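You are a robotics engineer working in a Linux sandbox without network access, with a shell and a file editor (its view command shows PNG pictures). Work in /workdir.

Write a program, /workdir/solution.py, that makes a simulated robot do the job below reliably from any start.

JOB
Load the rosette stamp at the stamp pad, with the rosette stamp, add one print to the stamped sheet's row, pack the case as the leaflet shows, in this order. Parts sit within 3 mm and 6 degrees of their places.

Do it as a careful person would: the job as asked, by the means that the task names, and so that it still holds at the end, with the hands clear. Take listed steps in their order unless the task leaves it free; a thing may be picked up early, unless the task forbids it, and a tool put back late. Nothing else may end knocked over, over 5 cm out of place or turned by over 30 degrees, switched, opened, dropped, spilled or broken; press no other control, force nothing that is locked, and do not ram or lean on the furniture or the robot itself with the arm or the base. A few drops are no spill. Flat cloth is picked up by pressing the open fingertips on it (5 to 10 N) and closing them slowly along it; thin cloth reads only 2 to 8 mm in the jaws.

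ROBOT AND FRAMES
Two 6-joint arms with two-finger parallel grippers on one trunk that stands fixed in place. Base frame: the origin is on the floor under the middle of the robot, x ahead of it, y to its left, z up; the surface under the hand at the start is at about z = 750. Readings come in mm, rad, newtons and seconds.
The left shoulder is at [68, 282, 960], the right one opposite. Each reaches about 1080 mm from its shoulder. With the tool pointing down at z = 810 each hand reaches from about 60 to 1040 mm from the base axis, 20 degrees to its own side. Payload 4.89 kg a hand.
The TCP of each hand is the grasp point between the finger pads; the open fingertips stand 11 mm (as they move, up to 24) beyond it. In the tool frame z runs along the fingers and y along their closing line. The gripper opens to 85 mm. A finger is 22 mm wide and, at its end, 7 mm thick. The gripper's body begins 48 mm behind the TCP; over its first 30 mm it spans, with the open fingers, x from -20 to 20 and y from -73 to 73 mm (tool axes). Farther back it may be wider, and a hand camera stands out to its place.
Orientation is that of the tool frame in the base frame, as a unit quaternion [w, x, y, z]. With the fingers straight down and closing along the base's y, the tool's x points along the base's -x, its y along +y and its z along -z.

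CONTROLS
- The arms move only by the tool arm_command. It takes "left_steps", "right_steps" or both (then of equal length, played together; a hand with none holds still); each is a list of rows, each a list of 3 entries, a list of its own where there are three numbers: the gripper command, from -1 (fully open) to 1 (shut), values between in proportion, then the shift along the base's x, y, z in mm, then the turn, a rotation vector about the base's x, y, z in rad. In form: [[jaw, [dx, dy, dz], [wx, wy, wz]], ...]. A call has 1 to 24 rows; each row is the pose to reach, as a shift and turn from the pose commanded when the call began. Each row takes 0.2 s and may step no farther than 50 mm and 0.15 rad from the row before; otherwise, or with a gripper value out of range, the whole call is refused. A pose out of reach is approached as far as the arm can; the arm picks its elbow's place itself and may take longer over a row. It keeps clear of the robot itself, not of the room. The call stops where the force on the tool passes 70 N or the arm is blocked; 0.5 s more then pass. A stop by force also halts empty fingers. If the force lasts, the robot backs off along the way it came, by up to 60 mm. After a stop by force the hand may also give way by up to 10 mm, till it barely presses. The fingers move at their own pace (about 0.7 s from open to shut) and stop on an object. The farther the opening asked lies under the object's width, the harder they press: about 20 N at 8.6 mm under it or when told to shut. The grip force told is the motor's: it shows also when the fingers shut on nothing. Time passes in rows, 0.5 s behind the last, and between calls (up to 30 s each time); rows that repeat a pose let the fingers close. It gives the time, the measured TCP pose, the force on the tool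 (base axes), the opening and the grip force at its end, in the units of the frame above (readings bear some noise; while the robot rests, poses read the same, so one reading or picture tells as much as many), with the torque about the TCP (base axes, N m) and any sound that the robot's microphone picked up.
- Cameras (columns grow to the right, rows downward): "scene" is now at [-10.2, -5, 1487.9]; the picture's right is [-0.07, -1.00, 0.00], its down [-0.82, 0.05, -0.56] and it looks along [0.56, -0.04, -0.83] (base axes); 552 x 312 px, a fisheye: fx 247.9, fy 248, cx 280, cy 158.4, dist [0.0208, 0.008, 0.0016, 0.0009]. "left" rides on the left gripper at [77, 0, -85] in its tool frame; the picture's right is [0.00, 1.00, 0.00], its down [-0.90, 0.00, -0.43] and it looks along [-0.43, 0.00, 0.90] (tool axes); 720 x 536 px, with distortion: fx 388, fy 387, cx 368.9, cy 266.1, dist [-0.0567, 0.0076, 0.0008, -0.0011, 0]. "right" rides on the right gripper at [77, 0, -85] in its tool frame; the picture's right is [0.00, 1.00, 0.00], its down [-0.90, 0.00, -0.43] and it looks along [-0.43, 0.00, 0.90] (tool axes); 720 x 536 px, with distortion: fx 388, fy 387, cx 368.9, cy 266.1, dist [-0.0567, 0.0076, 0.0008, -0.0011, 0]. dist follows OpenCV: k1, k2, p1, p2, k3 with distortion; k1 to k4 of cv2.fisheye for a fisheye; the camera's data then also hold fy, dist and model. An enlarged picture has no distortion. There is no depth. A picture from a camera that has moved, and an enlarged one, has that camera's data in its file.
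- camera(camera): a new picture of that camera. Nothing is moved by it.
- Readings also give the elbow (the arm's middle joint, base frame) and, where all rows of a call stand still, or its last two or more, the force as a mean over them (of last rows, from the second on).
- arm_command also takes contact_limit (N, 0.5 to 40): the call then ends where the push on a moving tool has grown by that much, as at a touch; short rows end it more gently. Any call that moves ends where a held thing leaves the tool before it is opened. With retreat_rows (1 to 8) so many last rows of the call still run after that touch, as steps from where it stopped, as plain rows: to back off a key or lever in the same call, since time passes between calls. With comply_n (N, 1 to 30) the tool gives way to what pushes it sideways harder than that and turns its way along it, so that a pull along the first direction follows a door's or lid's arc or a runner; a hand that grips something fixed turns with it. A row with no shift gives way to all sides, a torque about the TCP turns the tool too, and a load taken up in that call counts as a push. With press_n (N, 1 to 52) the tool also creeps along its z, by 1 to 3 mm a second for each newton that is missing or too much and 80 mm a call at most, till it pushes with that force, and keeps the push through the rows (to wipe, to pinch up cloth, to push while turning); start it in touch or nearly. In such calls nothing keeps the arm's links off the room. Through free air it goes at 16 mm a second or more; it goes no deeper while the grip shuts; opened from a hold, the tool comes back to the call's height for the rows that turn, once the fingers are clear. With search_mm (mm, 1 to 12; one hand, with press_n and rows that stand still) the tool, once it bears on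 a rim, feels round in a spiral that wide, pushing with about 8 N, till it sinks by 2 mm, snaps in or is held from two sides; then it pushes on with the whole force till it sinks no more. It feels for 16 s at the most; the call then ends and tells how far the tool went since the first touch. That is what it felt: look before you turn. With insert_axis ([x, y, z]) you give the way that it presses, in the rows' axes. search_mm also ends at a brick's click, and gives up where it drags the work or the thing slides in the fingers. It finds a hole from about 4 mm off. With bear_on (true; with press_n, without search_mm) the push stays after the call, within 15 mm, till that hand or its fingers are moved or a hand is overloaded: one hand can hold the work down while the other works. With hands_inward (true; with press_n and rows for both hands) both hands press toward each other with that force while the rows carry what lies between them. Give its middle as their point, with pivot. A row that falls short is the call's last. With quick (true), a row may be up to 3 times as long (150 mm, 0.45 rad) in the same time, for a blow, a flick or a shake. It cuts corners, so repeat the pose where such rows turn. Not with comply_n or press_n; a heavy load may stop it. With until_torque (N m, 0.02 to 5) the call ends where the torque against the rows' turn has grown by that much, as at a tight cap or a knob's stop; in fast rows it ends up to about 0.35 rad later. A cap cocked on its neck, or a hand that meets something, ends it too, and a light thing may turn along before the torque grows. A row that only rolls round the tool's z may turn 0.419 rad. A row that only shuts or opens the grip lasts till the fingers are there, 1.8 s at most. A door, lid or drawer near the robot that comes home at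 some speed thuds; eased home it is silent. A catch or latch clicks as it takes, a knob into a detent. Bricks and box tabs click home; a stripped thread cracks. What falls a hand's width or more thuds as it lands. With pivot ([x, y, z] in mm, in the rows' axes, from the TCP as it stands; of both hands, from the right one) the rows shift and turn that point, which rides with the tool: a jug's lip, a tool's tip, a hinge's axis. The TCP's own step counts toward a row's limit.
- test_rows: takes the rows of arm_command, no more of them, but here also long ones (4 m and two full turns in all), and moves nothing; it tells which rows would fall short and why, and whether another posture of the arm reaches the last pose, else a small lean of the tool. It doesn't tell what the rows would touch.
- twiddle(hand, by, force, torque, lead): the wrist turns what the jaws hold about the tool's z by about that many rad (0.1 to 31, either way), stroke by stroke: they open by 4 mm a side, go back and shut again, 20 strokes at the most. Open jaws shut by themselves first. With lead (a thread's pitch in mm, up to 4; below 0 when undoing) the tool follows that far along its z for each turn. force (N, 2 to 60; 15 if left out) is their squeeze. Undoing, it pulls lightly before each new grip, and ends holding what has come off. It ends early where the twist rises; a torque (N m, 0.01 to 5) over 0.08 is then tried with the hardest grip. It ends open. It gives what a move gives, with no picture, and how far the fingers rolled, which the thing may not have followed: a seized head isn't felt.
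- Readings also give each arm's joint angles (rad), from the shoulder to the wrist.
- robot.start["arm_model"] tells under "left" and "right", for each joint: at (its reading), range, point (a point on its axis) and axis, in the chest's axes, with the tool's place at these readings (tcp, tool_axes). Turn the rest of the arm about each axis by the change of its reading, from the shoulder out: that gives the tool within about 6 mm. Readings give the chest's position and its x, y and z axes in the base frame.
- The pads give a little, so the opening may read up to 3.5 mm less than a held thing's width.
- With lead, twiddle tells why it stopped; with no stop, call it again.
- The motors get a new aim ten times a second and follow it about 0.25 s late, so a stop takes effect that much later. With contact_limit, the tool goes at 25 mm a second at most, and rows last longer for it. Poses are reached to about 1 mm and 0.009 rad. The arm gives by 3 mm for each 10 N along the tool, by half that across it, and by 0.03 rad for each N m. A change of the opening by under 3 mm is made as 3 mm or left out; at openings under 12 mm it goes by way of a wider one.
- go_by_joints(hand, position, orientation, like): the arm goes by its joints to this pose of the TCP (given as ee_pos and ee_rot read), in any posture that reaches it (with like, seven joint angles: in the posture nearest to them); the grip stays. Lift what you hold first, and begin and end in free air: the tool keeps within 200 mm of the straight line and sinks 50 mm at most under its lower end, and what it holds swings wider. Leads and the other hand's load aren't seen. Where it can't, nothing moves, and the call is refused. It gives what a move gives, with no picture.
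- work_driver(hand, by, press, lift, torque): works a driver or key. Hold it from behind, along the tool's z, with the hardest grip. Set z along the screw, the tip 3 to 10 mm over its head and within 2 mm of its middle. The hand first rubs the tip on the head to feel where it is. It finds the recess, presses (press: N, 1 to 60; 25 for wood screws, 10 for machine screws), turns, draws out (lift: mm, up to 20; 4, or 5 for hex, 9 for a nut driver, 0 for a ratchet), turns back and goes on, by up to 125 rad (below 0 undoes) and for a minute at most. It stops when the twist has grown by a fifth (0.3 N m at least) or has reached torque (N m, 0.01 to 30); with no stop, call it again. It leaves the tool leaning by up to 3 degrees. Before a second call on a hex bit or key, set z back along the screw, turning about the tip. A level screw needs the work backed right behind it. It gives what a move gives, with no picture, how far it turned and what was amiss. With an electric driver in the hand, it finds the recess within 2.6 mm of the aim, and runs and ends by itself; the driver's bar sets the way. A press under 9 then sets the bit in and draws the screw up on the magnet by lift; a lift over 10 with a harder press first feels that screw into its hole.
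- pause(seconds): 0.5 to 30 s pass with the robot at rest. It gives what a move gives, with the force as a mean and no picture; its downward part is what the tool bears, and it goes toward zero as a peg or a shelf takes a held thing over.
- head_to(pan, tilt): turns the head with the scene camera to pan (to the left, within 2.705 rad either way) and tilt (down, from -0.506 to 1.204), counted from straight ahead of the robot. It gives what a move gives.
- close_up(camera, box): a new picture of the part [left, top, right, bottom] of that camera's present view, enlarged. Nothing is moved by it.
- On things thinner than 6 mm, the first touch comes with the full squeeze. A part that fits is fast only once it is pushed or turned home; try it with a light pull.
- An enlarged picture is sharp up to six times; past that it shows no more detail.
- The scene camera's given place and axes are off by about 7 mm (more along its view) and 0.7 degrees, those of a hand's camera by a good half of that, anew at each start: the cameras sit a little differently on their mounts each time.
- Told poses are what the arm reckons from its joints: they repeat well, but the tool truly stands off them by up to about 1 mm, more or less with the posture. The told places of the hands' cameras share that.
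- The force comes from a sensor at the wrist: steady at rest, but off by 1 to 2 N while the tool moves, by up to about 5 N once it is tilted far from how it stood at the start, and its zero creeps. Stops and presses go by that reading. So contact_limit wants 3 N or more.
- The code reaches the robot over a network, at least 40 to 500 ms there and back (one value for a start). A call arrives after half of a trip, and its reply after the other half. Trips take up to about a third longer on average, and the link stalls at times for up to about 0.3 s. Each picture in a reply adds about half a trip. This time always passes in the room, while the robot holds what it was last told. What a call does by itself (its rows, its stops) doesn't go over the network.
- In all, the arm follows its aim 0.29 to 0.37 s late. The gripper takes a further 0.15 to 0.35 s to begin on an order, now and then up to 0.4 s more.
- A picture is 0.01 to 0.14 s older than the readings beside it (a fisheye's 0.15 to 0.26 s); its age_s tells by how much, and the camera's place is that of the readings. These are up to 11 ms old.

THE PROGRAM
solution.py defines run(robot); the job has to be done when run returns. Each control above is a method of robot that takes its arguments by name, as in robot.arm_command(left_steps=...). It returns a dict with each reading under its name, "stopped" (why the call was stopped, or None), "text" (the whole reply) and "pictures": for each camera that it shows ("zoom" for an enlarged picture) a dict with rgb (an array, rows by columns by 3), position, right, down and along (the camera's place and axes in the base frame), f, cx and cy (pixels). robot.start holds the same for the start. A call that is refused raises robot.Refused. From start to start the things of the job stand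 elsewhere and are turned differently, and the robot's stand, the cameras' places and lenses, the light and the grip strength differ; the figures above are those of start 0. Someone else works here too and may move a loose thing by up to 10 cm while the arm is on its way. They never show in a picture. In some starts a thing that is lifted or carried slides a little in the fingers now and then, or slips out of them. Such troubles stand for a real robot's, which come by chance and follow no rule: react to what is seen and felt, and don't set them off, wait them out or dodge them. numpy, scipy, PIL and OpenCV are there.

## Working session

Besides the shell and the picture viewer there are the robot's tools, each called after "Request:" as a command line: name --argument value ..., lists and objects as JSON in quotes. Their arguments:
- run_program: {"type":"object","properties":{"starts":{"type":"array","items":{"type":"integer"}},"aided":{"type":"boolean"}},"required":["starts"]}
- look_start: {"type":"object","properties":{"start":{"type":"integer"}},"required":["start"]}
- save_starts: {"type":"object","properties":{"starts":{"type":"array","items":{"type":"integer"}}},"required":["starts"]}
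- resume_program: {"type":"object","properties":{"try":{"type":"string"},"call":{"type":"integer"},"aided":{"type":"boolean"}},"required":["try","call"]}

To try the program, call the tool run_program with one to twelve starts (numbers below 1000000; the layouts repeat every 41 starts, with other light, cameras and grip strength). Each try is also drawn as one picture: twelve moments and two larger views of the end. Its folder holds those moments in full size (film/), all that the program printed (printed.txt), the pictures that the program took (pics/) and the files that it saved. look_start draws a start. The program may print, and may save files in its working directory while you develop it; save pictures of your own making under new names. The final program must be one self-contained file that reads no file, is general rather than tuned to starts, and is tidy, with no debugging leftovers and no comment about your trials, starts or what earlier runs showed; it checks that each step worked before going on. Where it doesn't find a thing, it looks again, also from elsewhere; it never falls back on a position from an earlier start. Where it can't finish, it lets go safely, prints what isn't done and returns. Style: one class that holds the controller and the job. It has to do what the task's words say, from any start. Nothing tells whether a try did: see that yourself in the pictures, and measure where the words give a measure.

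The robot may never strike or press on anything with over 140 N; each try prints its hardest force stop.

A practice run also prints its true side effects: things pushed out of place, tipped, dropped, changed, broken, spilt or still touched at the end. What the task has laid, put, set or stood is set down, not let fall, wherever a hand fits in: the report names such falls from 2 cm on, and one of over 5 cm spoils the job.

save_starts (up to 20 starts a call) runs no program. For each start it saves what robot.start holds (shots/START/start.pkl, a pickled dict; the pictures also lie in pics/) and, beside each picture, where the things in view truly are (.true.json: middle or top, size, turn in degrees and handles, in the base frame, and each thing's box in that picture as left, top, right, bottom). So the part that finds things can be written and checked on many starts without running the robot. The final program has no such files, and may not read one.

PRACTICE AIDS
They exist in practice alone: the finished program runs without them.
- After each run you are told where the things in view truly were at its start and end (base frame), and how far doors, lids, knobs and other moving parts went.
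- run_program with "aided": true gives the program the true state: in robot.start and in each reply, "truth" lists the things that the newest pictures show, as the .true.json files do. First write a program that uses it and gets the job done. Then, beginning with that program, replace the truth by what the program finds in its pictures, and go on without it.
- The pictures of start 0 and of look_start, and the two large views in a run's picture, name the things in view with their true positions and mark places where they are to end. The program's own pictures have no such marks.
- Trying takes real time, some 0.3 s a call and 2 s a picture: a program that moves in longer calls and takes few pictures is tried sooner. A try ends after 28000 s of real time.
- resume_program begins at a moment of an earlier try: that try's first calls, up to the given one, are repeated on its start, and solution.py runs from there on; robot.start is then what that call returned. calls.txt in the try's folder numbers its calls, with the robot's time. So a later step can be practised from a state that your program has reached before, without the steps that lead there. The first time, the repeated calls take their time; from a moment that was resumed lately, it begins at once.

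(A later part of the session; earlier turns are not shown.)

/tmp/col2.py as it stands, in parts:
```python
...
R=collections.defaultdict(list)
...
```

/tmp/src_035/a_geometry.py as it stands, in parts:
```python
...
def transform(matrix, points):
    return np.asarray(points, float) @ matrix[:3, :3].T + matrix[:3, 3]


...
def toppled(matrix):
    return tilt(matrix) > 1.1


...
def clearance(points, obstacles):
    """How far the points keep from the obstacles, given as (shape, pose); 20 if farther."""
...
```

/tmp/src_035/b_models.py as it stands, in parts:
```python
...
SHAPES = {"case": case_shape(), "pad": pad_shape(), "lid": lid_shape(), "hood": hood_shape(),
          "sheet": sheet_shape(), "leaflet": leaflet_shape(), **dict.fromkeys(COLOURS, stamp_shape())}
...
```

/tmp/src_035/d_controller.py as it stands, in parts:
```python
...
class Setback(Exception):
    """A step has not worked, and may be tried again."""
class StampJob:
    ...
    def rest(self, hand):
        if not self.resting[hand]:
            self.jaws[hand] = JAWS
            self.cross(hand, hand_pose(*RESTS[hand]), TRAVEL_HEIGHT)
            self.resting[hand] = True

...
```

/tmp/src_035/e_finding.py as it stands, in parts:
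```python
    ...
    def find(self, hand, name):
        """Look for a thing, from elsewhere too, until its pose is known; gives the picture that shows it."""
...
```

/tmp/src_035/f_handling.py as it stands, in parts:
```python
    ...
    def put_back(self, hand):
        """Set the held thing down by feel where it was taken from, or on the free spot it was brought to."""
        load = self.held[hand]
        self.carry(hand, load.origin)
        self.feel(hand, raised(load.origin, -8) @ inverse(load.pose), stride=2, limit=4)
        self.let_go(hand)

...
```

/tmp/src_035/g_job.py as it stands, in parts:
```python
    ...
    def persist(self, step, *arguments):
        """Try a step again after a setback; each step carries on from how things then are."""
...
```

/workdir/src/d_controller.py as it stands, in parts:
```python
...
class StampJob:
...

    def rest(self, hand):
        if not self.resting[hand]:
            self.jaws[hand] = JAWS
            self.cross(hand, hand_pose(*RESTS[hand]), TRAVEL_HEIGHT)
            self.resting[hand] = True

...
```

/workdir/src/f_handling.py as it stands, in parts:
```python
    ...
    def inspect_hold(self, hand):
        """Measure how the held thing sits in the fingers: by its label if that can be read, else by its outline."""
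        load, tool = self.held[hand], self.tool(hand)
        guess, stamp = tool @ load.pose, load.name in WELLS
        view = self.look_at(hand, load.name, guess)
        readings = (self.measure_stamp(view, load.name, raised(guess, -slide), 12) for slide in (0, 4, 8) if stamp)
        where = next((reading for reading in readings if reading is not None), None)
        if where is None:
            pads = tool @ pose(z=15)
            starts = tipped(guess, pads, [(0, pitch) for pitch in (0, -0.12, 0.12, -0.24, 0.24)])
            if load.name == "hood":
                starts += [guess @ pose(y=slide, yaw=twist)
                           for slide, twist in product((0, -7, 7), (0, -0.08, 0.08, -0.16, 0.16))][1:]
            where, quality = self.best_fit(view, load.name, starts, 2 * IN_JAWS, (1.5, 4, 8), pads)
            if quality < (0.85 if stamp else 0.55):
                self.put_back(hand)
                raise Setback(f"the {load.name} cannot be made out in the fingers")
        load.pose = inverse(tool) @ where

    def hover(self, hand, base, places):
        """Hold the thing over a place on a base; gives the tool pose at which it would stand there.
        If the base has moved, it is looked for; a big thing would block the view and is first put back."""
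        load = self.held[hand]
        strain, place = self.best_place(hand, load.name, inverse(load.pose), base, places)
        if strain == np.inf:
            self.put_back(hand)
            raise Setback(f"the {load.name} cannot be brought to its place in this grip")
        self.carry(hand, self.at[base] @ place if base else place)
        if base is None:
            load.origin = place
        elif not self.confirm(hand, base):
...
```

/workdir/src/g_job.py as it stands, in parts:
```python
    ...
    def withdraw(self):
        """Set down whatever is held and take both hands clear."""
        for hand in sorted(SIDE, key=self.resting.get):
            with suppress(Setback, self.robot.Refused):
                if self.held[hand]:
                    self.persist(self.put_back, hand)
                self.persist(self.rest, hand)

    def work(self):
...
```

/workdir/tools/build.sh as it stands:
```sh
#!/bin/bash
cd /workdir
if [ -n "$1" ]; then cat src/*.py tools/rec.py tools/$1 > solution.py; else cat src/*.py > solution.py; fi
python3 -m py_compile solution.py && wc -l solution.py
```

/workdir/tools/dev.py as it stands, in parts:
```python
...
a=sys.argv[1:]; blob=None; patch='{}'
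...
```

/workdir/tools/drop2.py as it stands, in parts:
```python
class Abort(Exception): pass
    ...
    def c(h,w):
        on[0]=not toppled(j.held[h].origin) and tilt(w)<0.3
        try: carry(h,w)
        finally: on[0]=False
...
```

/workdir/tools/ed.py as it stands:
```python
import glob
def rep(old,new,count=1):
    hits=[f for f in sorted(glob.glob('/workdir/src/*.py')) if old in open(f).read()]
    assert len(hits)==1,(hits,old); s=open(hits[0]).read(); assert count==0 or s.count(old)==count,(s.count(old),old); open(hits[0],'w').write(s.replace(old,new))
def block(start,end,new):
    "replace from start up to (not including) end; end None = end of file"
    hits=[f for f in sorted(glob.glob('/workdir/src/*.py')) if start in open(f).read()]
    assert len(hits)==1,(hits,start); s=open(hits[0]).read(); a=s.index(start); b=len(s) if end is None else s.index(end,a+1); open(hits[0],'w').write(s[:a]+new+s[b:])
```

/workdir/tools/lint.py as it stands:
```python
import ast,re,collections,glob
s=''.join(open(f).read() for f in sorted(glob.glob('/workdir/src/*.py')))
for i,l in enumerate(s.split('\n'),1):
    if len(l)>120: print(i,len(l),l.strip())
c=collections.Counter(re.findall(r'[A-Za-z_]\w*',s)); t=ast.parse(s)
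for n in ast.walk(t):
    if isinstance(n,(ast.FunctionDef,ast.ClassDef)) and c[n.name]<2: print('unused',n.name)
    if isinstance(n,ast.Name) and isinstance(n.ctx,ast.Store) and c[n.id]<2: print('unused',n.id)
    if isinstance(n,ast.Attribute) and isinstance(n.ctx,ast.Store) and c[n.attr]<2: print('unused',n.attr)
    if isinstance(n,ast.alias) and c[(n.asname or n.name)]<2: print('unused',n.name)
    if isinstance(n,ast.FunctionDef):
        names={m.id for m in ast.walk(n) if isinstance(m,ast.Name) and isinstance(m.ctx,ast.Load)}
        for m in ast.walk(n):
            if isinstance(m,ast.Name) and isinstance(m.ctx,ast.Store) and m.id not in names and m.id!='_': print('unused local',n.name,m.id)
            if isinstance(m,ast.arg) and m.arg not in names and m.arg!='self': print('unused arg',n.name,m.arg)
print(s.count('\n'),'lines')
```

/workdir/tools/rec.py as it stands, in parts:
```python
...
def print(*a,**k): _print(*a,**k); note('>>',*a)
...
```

View /tmp/m.png

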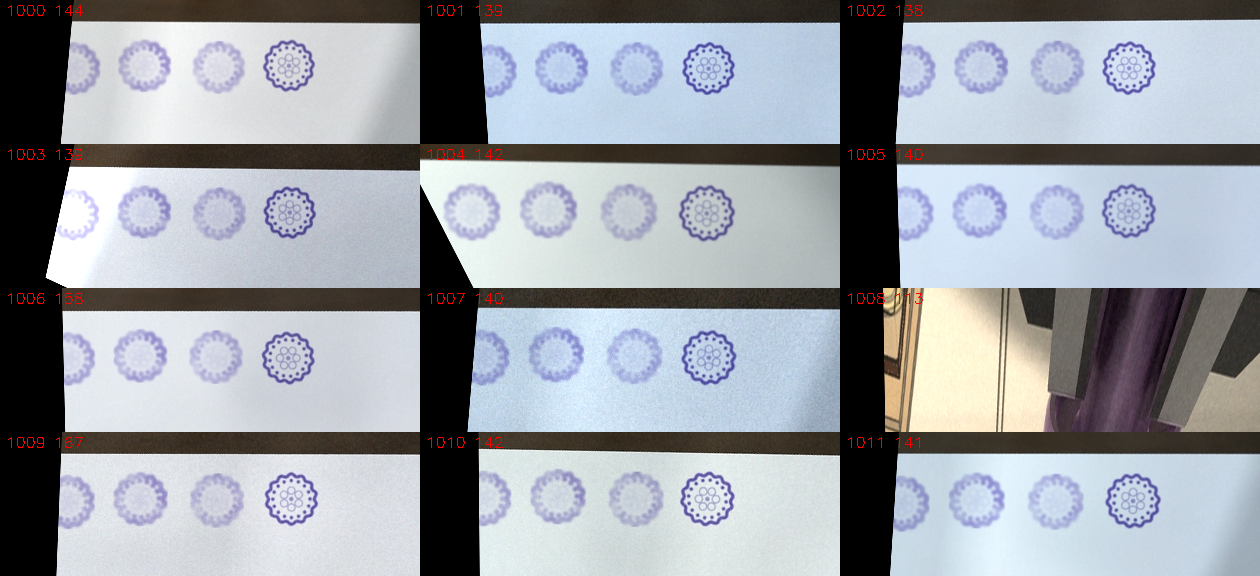

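```bash
cd /workdir
cat > tools/err.py <<'EOF'
# rows: start, then x y yaw of: case pad lid rosette star heart sun moon flower arrow hood
import sys,numpy as np
N="pad lid rosette star heart sun moon flower arrow hood".split(); F=dict(rosette=2,star=5,sun=12,flower=5,hood=2)
P=[(-68,0),(-68,-1.4)]+[(5.6+33*(k%4),20 if k<4 else -20) for k in range(7)]+[(0,0)]
for l in sys.stdin:
    v=list(map(float,l.split())); s=int(v[0]); a=np.array(v[1:]).reshape(-1,3); c=a[0]; t=np.radians(c[2]); R=np.array([[np.cos(t),-np.sin(t)],[np.sin(t),np.cos(t)]])
    d=[np.linalg.norm(R.T@(p[:2]-c[:2])-q) for p,q in zip(a[1:],P)]
    e=[abs((p[2]-c[2]+180/F.get(n,1))%(360/F.get(n,1))-180/F.get(n,1)) for p,n in zip(a[1:],N)]
    print(s,'worst %.1f mm (%s), %.0f deg (%s)'%(max(d),N[np.argmax(d)],max(e),N[np.argmax(e)]))
EOF
python3 tools/err.py <<'EOF'
1000 586 -282 -88 585 -214 -88 583 -215 -88 606 -287 92 608 -321 -161 609 -353 -88 610 -387 -118 566 -289 -87 568 -322 -160 568 -355 -89 586 -282 -88
1001 602 -152 -79 590 -86 -80 589 -86 -80 623 -154 100 629 -186 138 636 -218 -79 642 -250 -80 585 -162 -78 590 -194 -152 596 -226 -80 603 -153 -79
1002 593 -261 -91 594 -194 -91 593 -193 -91 613 -267 89 613 -300 -91 612 -333 -91 613 -366 180 574 -267 -90 573 -300 -163 573 -333 -92 594 -261 -90
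1003 448 -338 -105 465 -273 -106 464 -272 -105 467 -348 -105 458 -380 -34 449 -412 -104 440 -444 -165 427 -338 -103 418 -370 -178 410 -402 -105 449 -339 -105
1004 615 -337 -92 618 -270 -92 617 -269 -92 635 -344 88 633 -376 -92 632 -409 -93 631 -442 -153 595 -342 -92 594 -374 -92 592 -408 -93 615 -336 -92
1005 599 -191 -105 616 -126 -105 615 -125 -105 616 -201 75 608 -233 112 599 -264 -104 591 -296 -45 578 -190 -104 569 -222 -32 561 -254 -105 599 -190 -105
1006 638 -200 -98 647 -134 -98 646 -133 -98 657 -209 -98 653 -241 119 649 -274 -99 644 -306 -68 617 -203 -94 614 -236 -26 609 -268 -99 639 -199 -98
1007 600 -310 92 602 -377 91 603 -377 92 579 -305 92 579 -272 19 578 -238 92 576 -206 -29 619 -304 91 619 -271 19 618 -238 91 600 -310 -88
1008 632 -240 -90 631 -173 -90 631 -173 -90 652 -246 90 652 -279 -89 652 -312 -89 652 -346 -150 612 -246 -89 612 -280 -161 612 -312 -90 632 -240 -89
1009 577 -237 -86 573 -169 -86 571 -169 -86 597 -241 94 600 -273 -86 602 -306 -86 604 -340 -146 558 -244 -86 560 -277 -159 562 -310 -87 577 -236 -86
1010 658 -249 -94 663 -181 -94 661 -182 -94 679 -257 86 676 -290 -94 674 -323 -94 671 -356 -155 639 -254 -92 636 -286 -166 633 -319 -93 658 -249 -94
1011 598 -292 -90 598 -224 -89 597 -224 -90 618 -298 91 618 -331 55 618 -364 -90 618 -397 -150 577 -298 -90 579 -331 -163 578 -363 -91 598 -292 -90
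EOF
grep -n -E "slipped|grip None|Trying|DROP|drop" runs/034_start174/trace.txt | head -20; cat tools/dev.py; cat tools/drop2.py
```

```text
1000 worst 1.4 mm (pad), 1 deg (star)
1001 worst 1.7 mm (moon), 1 deg (pad)
1002 worst 1.8 mm (sun), 1 deg (sun)
1003 worst 1.4 mm (hood), 2 deg (moon)
1004 worst 1.1 mm (pad), 1 deg (heart)
1005 worst 1.6 mm (heart), 1 deg (star)
1006 worst 1.4 mm (pad), 4 deg (moon)
1007 worst 1.2 mm (heart), 1 deg (pad)
1008 worst 1.4 mm (pad), 1 deg (star)
1009 worst 1.2 mm (star), 1 deg (flower)
1010 worst 1.8 mm (rosette), 2 deg (moon)
1011 worst 1.1 mm (moon), 1 deg (pad)
28:#88 DROP rosette laid [498.1 -8.3 816.4 | 45.8 t66.0]
29:#91 SETBACK the rosette slipped out of the fingers
30:>> Trying again: the rosette slipped out of the fingers.
38:>> Trying again: the rosette lies on its side.
46:>> Trying again: the rosette lies on its side.
54:>> Trying again: the rosette lies on its side.
62:>> Trying again: the rosette lies on its side.
68:>> Trying again: the fingers did not close on the rosette.
75:>> Trying again: the rosette lies on its side.
83:>> Trying again: the rosette lies on its side.
89:>> Trying again: the fingers did not close on the rosette.
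96:>> Trying again: the rosette lies on its side.
103:>> Trying again: the rosette lies on its side.
110:>> Trying again: the rosette lies on its side.
# dev.py [run call [patch]] : build the traced program, optionally resuming with the snapshot after that call
import sys,glob,pickle,os,py_compile
a=sys.argv[1:]; blob=None; patch='{}'
if a:
    log,X=pickle.load(open(f'/workdir/runs/{a[0]}/log.pkl','rb')); blob=X[int(a[1])+1]; patch=a[2] if len(a)>2 else '{}'
s=''.join(open(f).read() for f in sorted(glob.glob('/workdir/src/*.py'))+['/workdir/tools/rec.py'])
s+=f"RESUME={blob!r}\nPATCH={patch}\nMAXGUESS={os.environ.get('G',3)}\nMAXSET={os.environ.get('S',3)}\n"+open('/workdir/tools/'+os.environ.get('TAIL','all.py')).read()
open('/workdir/solution.py','w').write(s); py_compile.compile('/workdir/solution.py',doraise=True)
class Abort(Exception): pass
def run(robot):
    if RESUME:
        robot.start['pictures']={h:robot.camera(camera=h)['pictures'][h] for h in SIDE}
    R,j=traced(robot); t0=time.time()
    if RESUME:
        restore(j,RESUME); vars(j).update(PATCH)
    n=[0]; f=j.search
    def search(h,name):
        for k,x in enumerate(f(h,name)):
            if k>=MAXGUESS: raise Abort('search')
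            yield x
    j.search=search; init=Setback.__init__
    def count(s,*a):
        init(s,*a); n[0]+=1; note(f'#{len(R.log)-1} SETBACK',*a)
        if n[0]>MAXSET: raise Abort('setbacks')
    Setback.__init__=count
    rng=np.random.default_rng(int(robot.start['pictures']['left']['rgb'].sum())%100000)
    travel=j.travel; carry=j.carry; on=[False]; drops=[0]
    def c(h,w):
        on[0]=not toppled(j.held[h].origin) and tilt(w)<0.3
        try: carry(h,w)
        finally: on[0]=False
    def t(h,target,height=TRAVEL_HEIGHT):
        l=j.held[h]
        if on[0] and drops[0]<3 and apart(j.tool(h),target)>30 and rng.random()<{"rosette":.45,"star":.6}.get(l.name,0):
            drops[0]+=1; on[0]=False
            j.rest("left" if h=="right" else "right"); j.resting[h]=False
            up,over=(raised(e,max(0.0,height-e[2,3])) for e in (j.tool(h),target))
            way=j.line(h,up,over,10.0); at=way[min(len(way)-1,int(rng.random()*0.8*len(way)))]
            j.move(h,up,up,at,stride=30.0); lay=l.name in WELLS and rng.random()<0.9
            if lay:
                b=(j.tool(h)@l.pose); c0=[b@offset([0,0,0,*(b[:3,:3].T@j.tool(h)[:3,1]*s)])@inverse(b)@j.tool(h) for s in(1.15,-1.15)]
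                c0=min(c0,key=lambda T:posture(h,T)[1]+900*tilt(T@DOWNWARD))
                j.move(h,raised(j.tool(h),22),raised(c0,22),stride=10.0)
            note(f'#{len(R.log)-1} DROP',l.name,'laid' if lay else '',brief(j.tool(h)@l.pose))
            j.jaws[h]=l.model.width+(18 if lay else 7); j.play(h,[j.tool(h)]*4)
            if lay: j.move(h,raised(j.tool(h),40))
            j.set_jaws(h,0.0)
        travel(h,target,height)
    j.carry=c; j.travel=t
    st=j.steps; j.steps=lambda:st()[:15]
    try: j.work()
    except Exception: traceback.print_exc(limit=-3,file=__import__('sys').stdout)
    finally: R.save(); print('real',round(time.time()-t0),'cpu',round(time.process_time()))
```

```bash
cd /workdir && sed -n 26,76p runs/034_start174/trace.txt | cut -c1-210; cat tools/all.py; cat tools/vw.py | head -30
```

```text
#83 t182  feel False [ 0.23 -0.22  0.89] [0.2 0.4 3.8]
#86 t188 pressed [-0.2, 3.8, 10.9, 10.4, -0.7]
#88 DROP rosette laid [498.1 -8.3 816.4 | 45.8 t66.0]
#91 SETBACK the rosette slipped out of the fingers
>> Trying again: the rosette slipped out of the fingers.
#93 t201 exam rosette False guess [498.3 -8.5 750.0 | 45.8 t0.0] 0.85 true [432.0, 15.0] 742.0 -120.0 t111
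#97 t226 exam rosette True [422.1 21.1 766.4 | 147.1 t111.3] 1.00 true [432.0, 15.0] 742.0 -120.0 t111
#99 t252 spot [435.8 -84.4 750.0 | 0.0 t0.0]
#99 t252 grip rosette None
#99 t252 grip rosette None
#99 t252 grip rosette None
#99 SETBACK the rosette lies on its side
>> Trying again: the rosette lies on its side.
#101 t254 exam rosette False guess [422.1 21.1 766.4 | 147.1 t111.3] 0.85 true [432.0, 15.0] 742.0 -120.0 t111
#105 t281 exam rosette True [422.5 21.1 766.2 | 147.1 t111.3] 1.00 true [432.0, 15.0] 742.0 -120.0 t111
#107 t307 spot [435.8 -84.4 750.0 | 0.0 t0.0]
#107 t307 grip rosette None
#107 t307 grip rosette None
#107 t307 grip rosette None
#107 SETBACK the rosette lies on its side
>> Trying again: the rosette lies on its side.
#109 t310 exam rosette False guess [422.5 21.1 766.2 | 147.1 t111.3] 0.84 true [432.0, 15.0] 742.0 -120.0 t111
#113 t338 exam rosette True [422.3 21.1 766.6 | 147.2 t111.4] 1.00 true [432.0, 15.0] 742.0 -120.0 t111
#115 t363 spot [443.8 -88.4 750.0 | 0.0 t0.0]
#115 t363 grip rosette None
#115 t363 grip rosette None
#115 t363 grip rosette None
#115 SETBACK the rosette lies on its side
>> Trying again: the rosette lies on its side.
#117 t366 exam rosette False guess [422.3 21.1 766.6 | 147.2 t111.4] 0.86 true [432.0, 15.0] 742.0 -120.0 t111
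#121 t393 exam rosette True [422.2 20.9 766.6 | 147.2 t111.3] 1.00 true [432.0, 15.0] 742.0 -120.0 t111
#123 t419 spot [435.8 -84.4 750.0 | 0.0 t0.0]
#123 t419 grip rosette None
#123 t419 grip rosette None
#123 t419 grip rosette None
#123 SETBACK the rosette lies on its side
>> Trying again: the rosette lies on its side.
#125 t422 exam rosette True [420.0 20.0 780.2 | 155.9 t110.2] 0.91 true [432.0, 15.0] 742.0 -120.0 t111
#127 t445 spot [435.8 -84.4 750.0 | 0.0 t0.0]
#127 t445 grip rosette ('left', [0.0, -90.0, 0.0], [-22.0, 0.0, 21.0])
#129 t448  still rosette True [421.2 19.4 778.5 | 153.0 t110.2] 0.83 true [432.0, 15.0] 742.0 -120.0 t111
#133 SETBACK the fingers did not close on the rosette
>> Trying again: the fingers did not close on the rosette.
#135 t460 exam rosette True [420.6 19.0 766.6 | 150.6 t111.2] 1.00 true [431.0, 13.0] 743.0 -120.0 t111
#137 t487 spot [435.8 -84.4 750.0 | 0.0 t0.0]
#137 t487 grip rosette None
#137 t487 grip rosette None
#137 t487 grip rosette None
#137 SETBACK the rosette lies on its side
>> Trying again: the rosette lies on its side.
#139 t490 exam rosette False guess [420.6 19.0 766.6 | 150.6 t111.2] 0.86 true [431.0, 13.0] 743.0 -120.0 t111
class Abort(Exception): pass
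def run(robot):
    if RESUME:
        robot.start['pictures']={h:robot.camera(camera=h)['pictures'][h] for h in SIDE}
    R,j=traced(robot); t0=time.time()
    if RESUME:
        restore(j,RESUME); vars(j).update(PATCH)
    n=[0]; f=j.search
    def search(h,name):
        for k,x in enumerate(f(h,name)):
            if k>=MAXGUESS: raise Abort('search')
            yield x
    j.search=search; init=Setback.__init__
    def count(s,*a):
        init(s,*a); n[0]+=1; note(f'#{len(R.log)-1} SETBACK',*a)
        if n[0]>MAXSET: raise Abort('setbacks')
    Setback.__init__=count
    try: j.work()
    except Exception: traceback.print_exc(limit=-3,file=__import__('sys').stdout)
    finally: R.save(); print('real',round(time.time()-t0),'cpu',round(time.process_time()),'pictures',sum(x[0] in('camera','close_up') for x in R.log),round(sum(x[2].get('real',0) for x in R.log if x[0] in('camera','close_up'))))
# vw.py run cols width call[:name[,name]] ...  -> /tmp/m.png (overlay of the believed poses after the picture)
import sys; sys.path.insert(0,'/workdir/tools')
from off import *
j,log,V,X=load(sys.argv[1]); ims=[]
for a in sys.argv[4:]:
    k,*n=a.split(':'); k=int(k); v=V[k](); im=show(v)
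    if k+1 in X: restore(j,X[k+1])
    for m in (n[0].split(',') if n else []):
        l=j.held[v.hand]; T=v.tool@l.pose if l and l.name==m else j.at.get(m)
        if T is not None: overlay(v,m,T,j.others(m),im)
    cv2.putText(im,str(k),(5,25),0,0.9,(255,255,0),2); ims.append(im)
sheet(ims,int(sys.argv[2]),int(sys.argv[3]),'/tmp/m.png')
```

```bash
cd /workdir/tools && cat > /tmp/e.py <<'EOF'
from ed import *
rep('''                self.put_back(hand)
                self.find(hand, name)
                break
        if toppled(self.at[name]):
            raise Setback(f"the {name} lies on its side")
''','''                self.put_back(hand)
                self.find(hand, name)
                break
        else:
            self.make_room(name)
        if toppled(self.at[name]):
            raise Setback(f"the {name} lies on its side")

    def make_room(self, name):
        """Move the pad and its lid away from a thing if they leave the fingers no room beside it."""
        skin = transform(self.at[name], SHAPES[name].skin)
        for other in ("pad", "lid"):
            if other not in self.packed and clearance(skin, [(SHAPES[other], self.at[other])]) < 20:
                self.persist(self.set_aside, other)
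''')
rep('''    def rest(self, hand):
        if not self.resting[hand]:
''','''    def rest(self, hand):
        if self.held[hand]:
            self.put_back(hand)
        if not self.resting[hand]:
''')
rep('''                if self.held[hand]:
                    self.persist(self.put_back, hand)
                self.persist(self.rest, hand)
''','''                self.persist(self.rest, hand)
''')
EOF
PYTHONPATH=. python3 /tmp/e.py; cd ..; python3 tools/lint.py; sed -n 88,98p runs/034_start174/calls.txt; S=8 G=14 python3 tools/dev.py 034_start174 96
```

```text
unused __init__
1476 lines
88 192.6 s arm_command
89 194.8 s arm_command
90 196.0 s arm_command
91 197.6 s arm_command
92 200.8 s arm_command
93 201.0 s close_up
94 223.4 s arm_command
95 223.6 s camera
96 226.3 s arm_command
97 226.5 s close_up
98 251.5 s arm_command
```

Request:
resume_program --try "034_start174" --call 96 --aided true

```text
start 174: the program ran to its end; ended at 958 s after 335 calls; force stops 0; side effects: none; picture: runs/036_start174/film.png
truly, at the start (base frame, mm): rosette stamp middle [854.0, 97.0, 763.0], turned -129.0 degrees; stamp pad middle [834.0, 232.0, 757.0], turned -91.0 degrees; stamped sheet middle [722.0, -40.0, 750.0], its own corners [[574.0, 65.0, 750.0], [573.0, -145.0, 750.0], [870.0, -146.0, 750.0], [871.0, 64.0, 750.0]], 100% lying open; stamp case middle [517.0, -308.0, 756.0], turned -101.0 degrees; stamp pad lid middle [833.0, 232.0, 758.0], turned -91.0 degrees; star stamp middle [747.0, 91.0, 763.0], turned -51.0 degrees; heart stamp middle [827.0, -208.0, 767.0], turned -61.0 degrees; sun stamp middle [824.0, -254.0, 767.0], turned -97.0 degrees; moon stamp middle [827.0, -296.0, 767.0], turned -68.0 degrees; flower stamp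 middle [784.0, -210.0, 767.0], turned -61.0 degrees; arrow stamp middle [781.0, -296.0, 767.0], turned -78.0 degrees; clear hood middle [666.0, -309.0, 778.0], turned -99.0 degrees; invoice middle [655.0, -525.0, 750.0], its own corners [[546.0, -457.0, 750.0], [554.0, -604.0, 750.0], [764.0, -593.0, 750.0], [756.0, -446.0, 750.0]], 100% lying open; drop stamp middle [784.0, -340.0, 767.0], turned -112.0 degrees; leaf stamp middle [779.0, -258.0, 767.0], turned -64.0 degrees; picture stamp tray middle [805.0, -275.0, 756.0], turned -90.0 degrees
truly, at the end (base frame, mm): rosette stamp middle [536.0, -317.0, 769.0], turned -100.0 degrees; stamp pad middle [530.0, -242.0, 763.0], turned -101.0 degrees; stamped sheet middle [722.0, -40.0, 750.0], its own corners [[574.0, 65.0, 750.0], [573.0, -145.0, 750.0], [870.0, -146.0, 750.0], [871.0, 64.0, 750.0]], 100% lying open; stamp case middle [517.0, -308.0, 756.0], turned -101.0 degrees; stamp pad lid middle [529.0, -241.0, 764.0], turned -101.0 degrees; star stamp middle [530.0, -349.0, 769.0], turned -101.0 degrees; heart stamp middle [524.0, -382.0, 769.0], turned -100.0 degrees; sun stamp middle [518.0, -415.0, 769.0], turned 169.0 degrees; moon stamp middle [497.0, -310.0, 769.0], turned -100.0 degrees; flower stamp middle [491.0, -343.0, 769.0], turned -172.0 degrees; arrow stamp middle [485.0, -375.0, 769.0], turned -102.0 degrees; clear hood middle [518.0, -307.0, 784.0], turned -101.0 degrees; rocker blotter middle [580.0, -715.0, 778.0], turned -84.0 degrees; phrase stamp middle [680.0, -685.0, 794.0], turned -95.0 degrees
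truly, parts that move: red ink pad lid turns from 0 (shut) to 125 (open) degrees: -0 at the start, -0 to -0 on the way, -0 at the end; phrase stamp wheel turns from 0 (shut) to 270 (open) degrees: 0 at the start, 0 to 0 on the way, 0 at the end; pre-inked stamp top slides from 0 (shut) to 8 (open) mm: -0 at the start, -0 to -0 on the way, -0 at the end; blue ink pad lid turns from 0 (shut) to 125 (open) degrees: -0 at the start, -0 to -0 on the way, -0 at the end
Trying again: the rosette lies on its side.
Trying again: the rosette slipped out of the fingers.
Trying again: the rosette slipped out of the fingers.
Trying again: the lid slipped out of the fingers.
The print is made and the case is packed.
real 1398 cpu 119 pictures 107 158
```

```bash
cd /workdir && tools/build.sh && rm -rf /tmp/src_037 && cp -r src /tmp/src_037
```

```text
1476 solution.py
```

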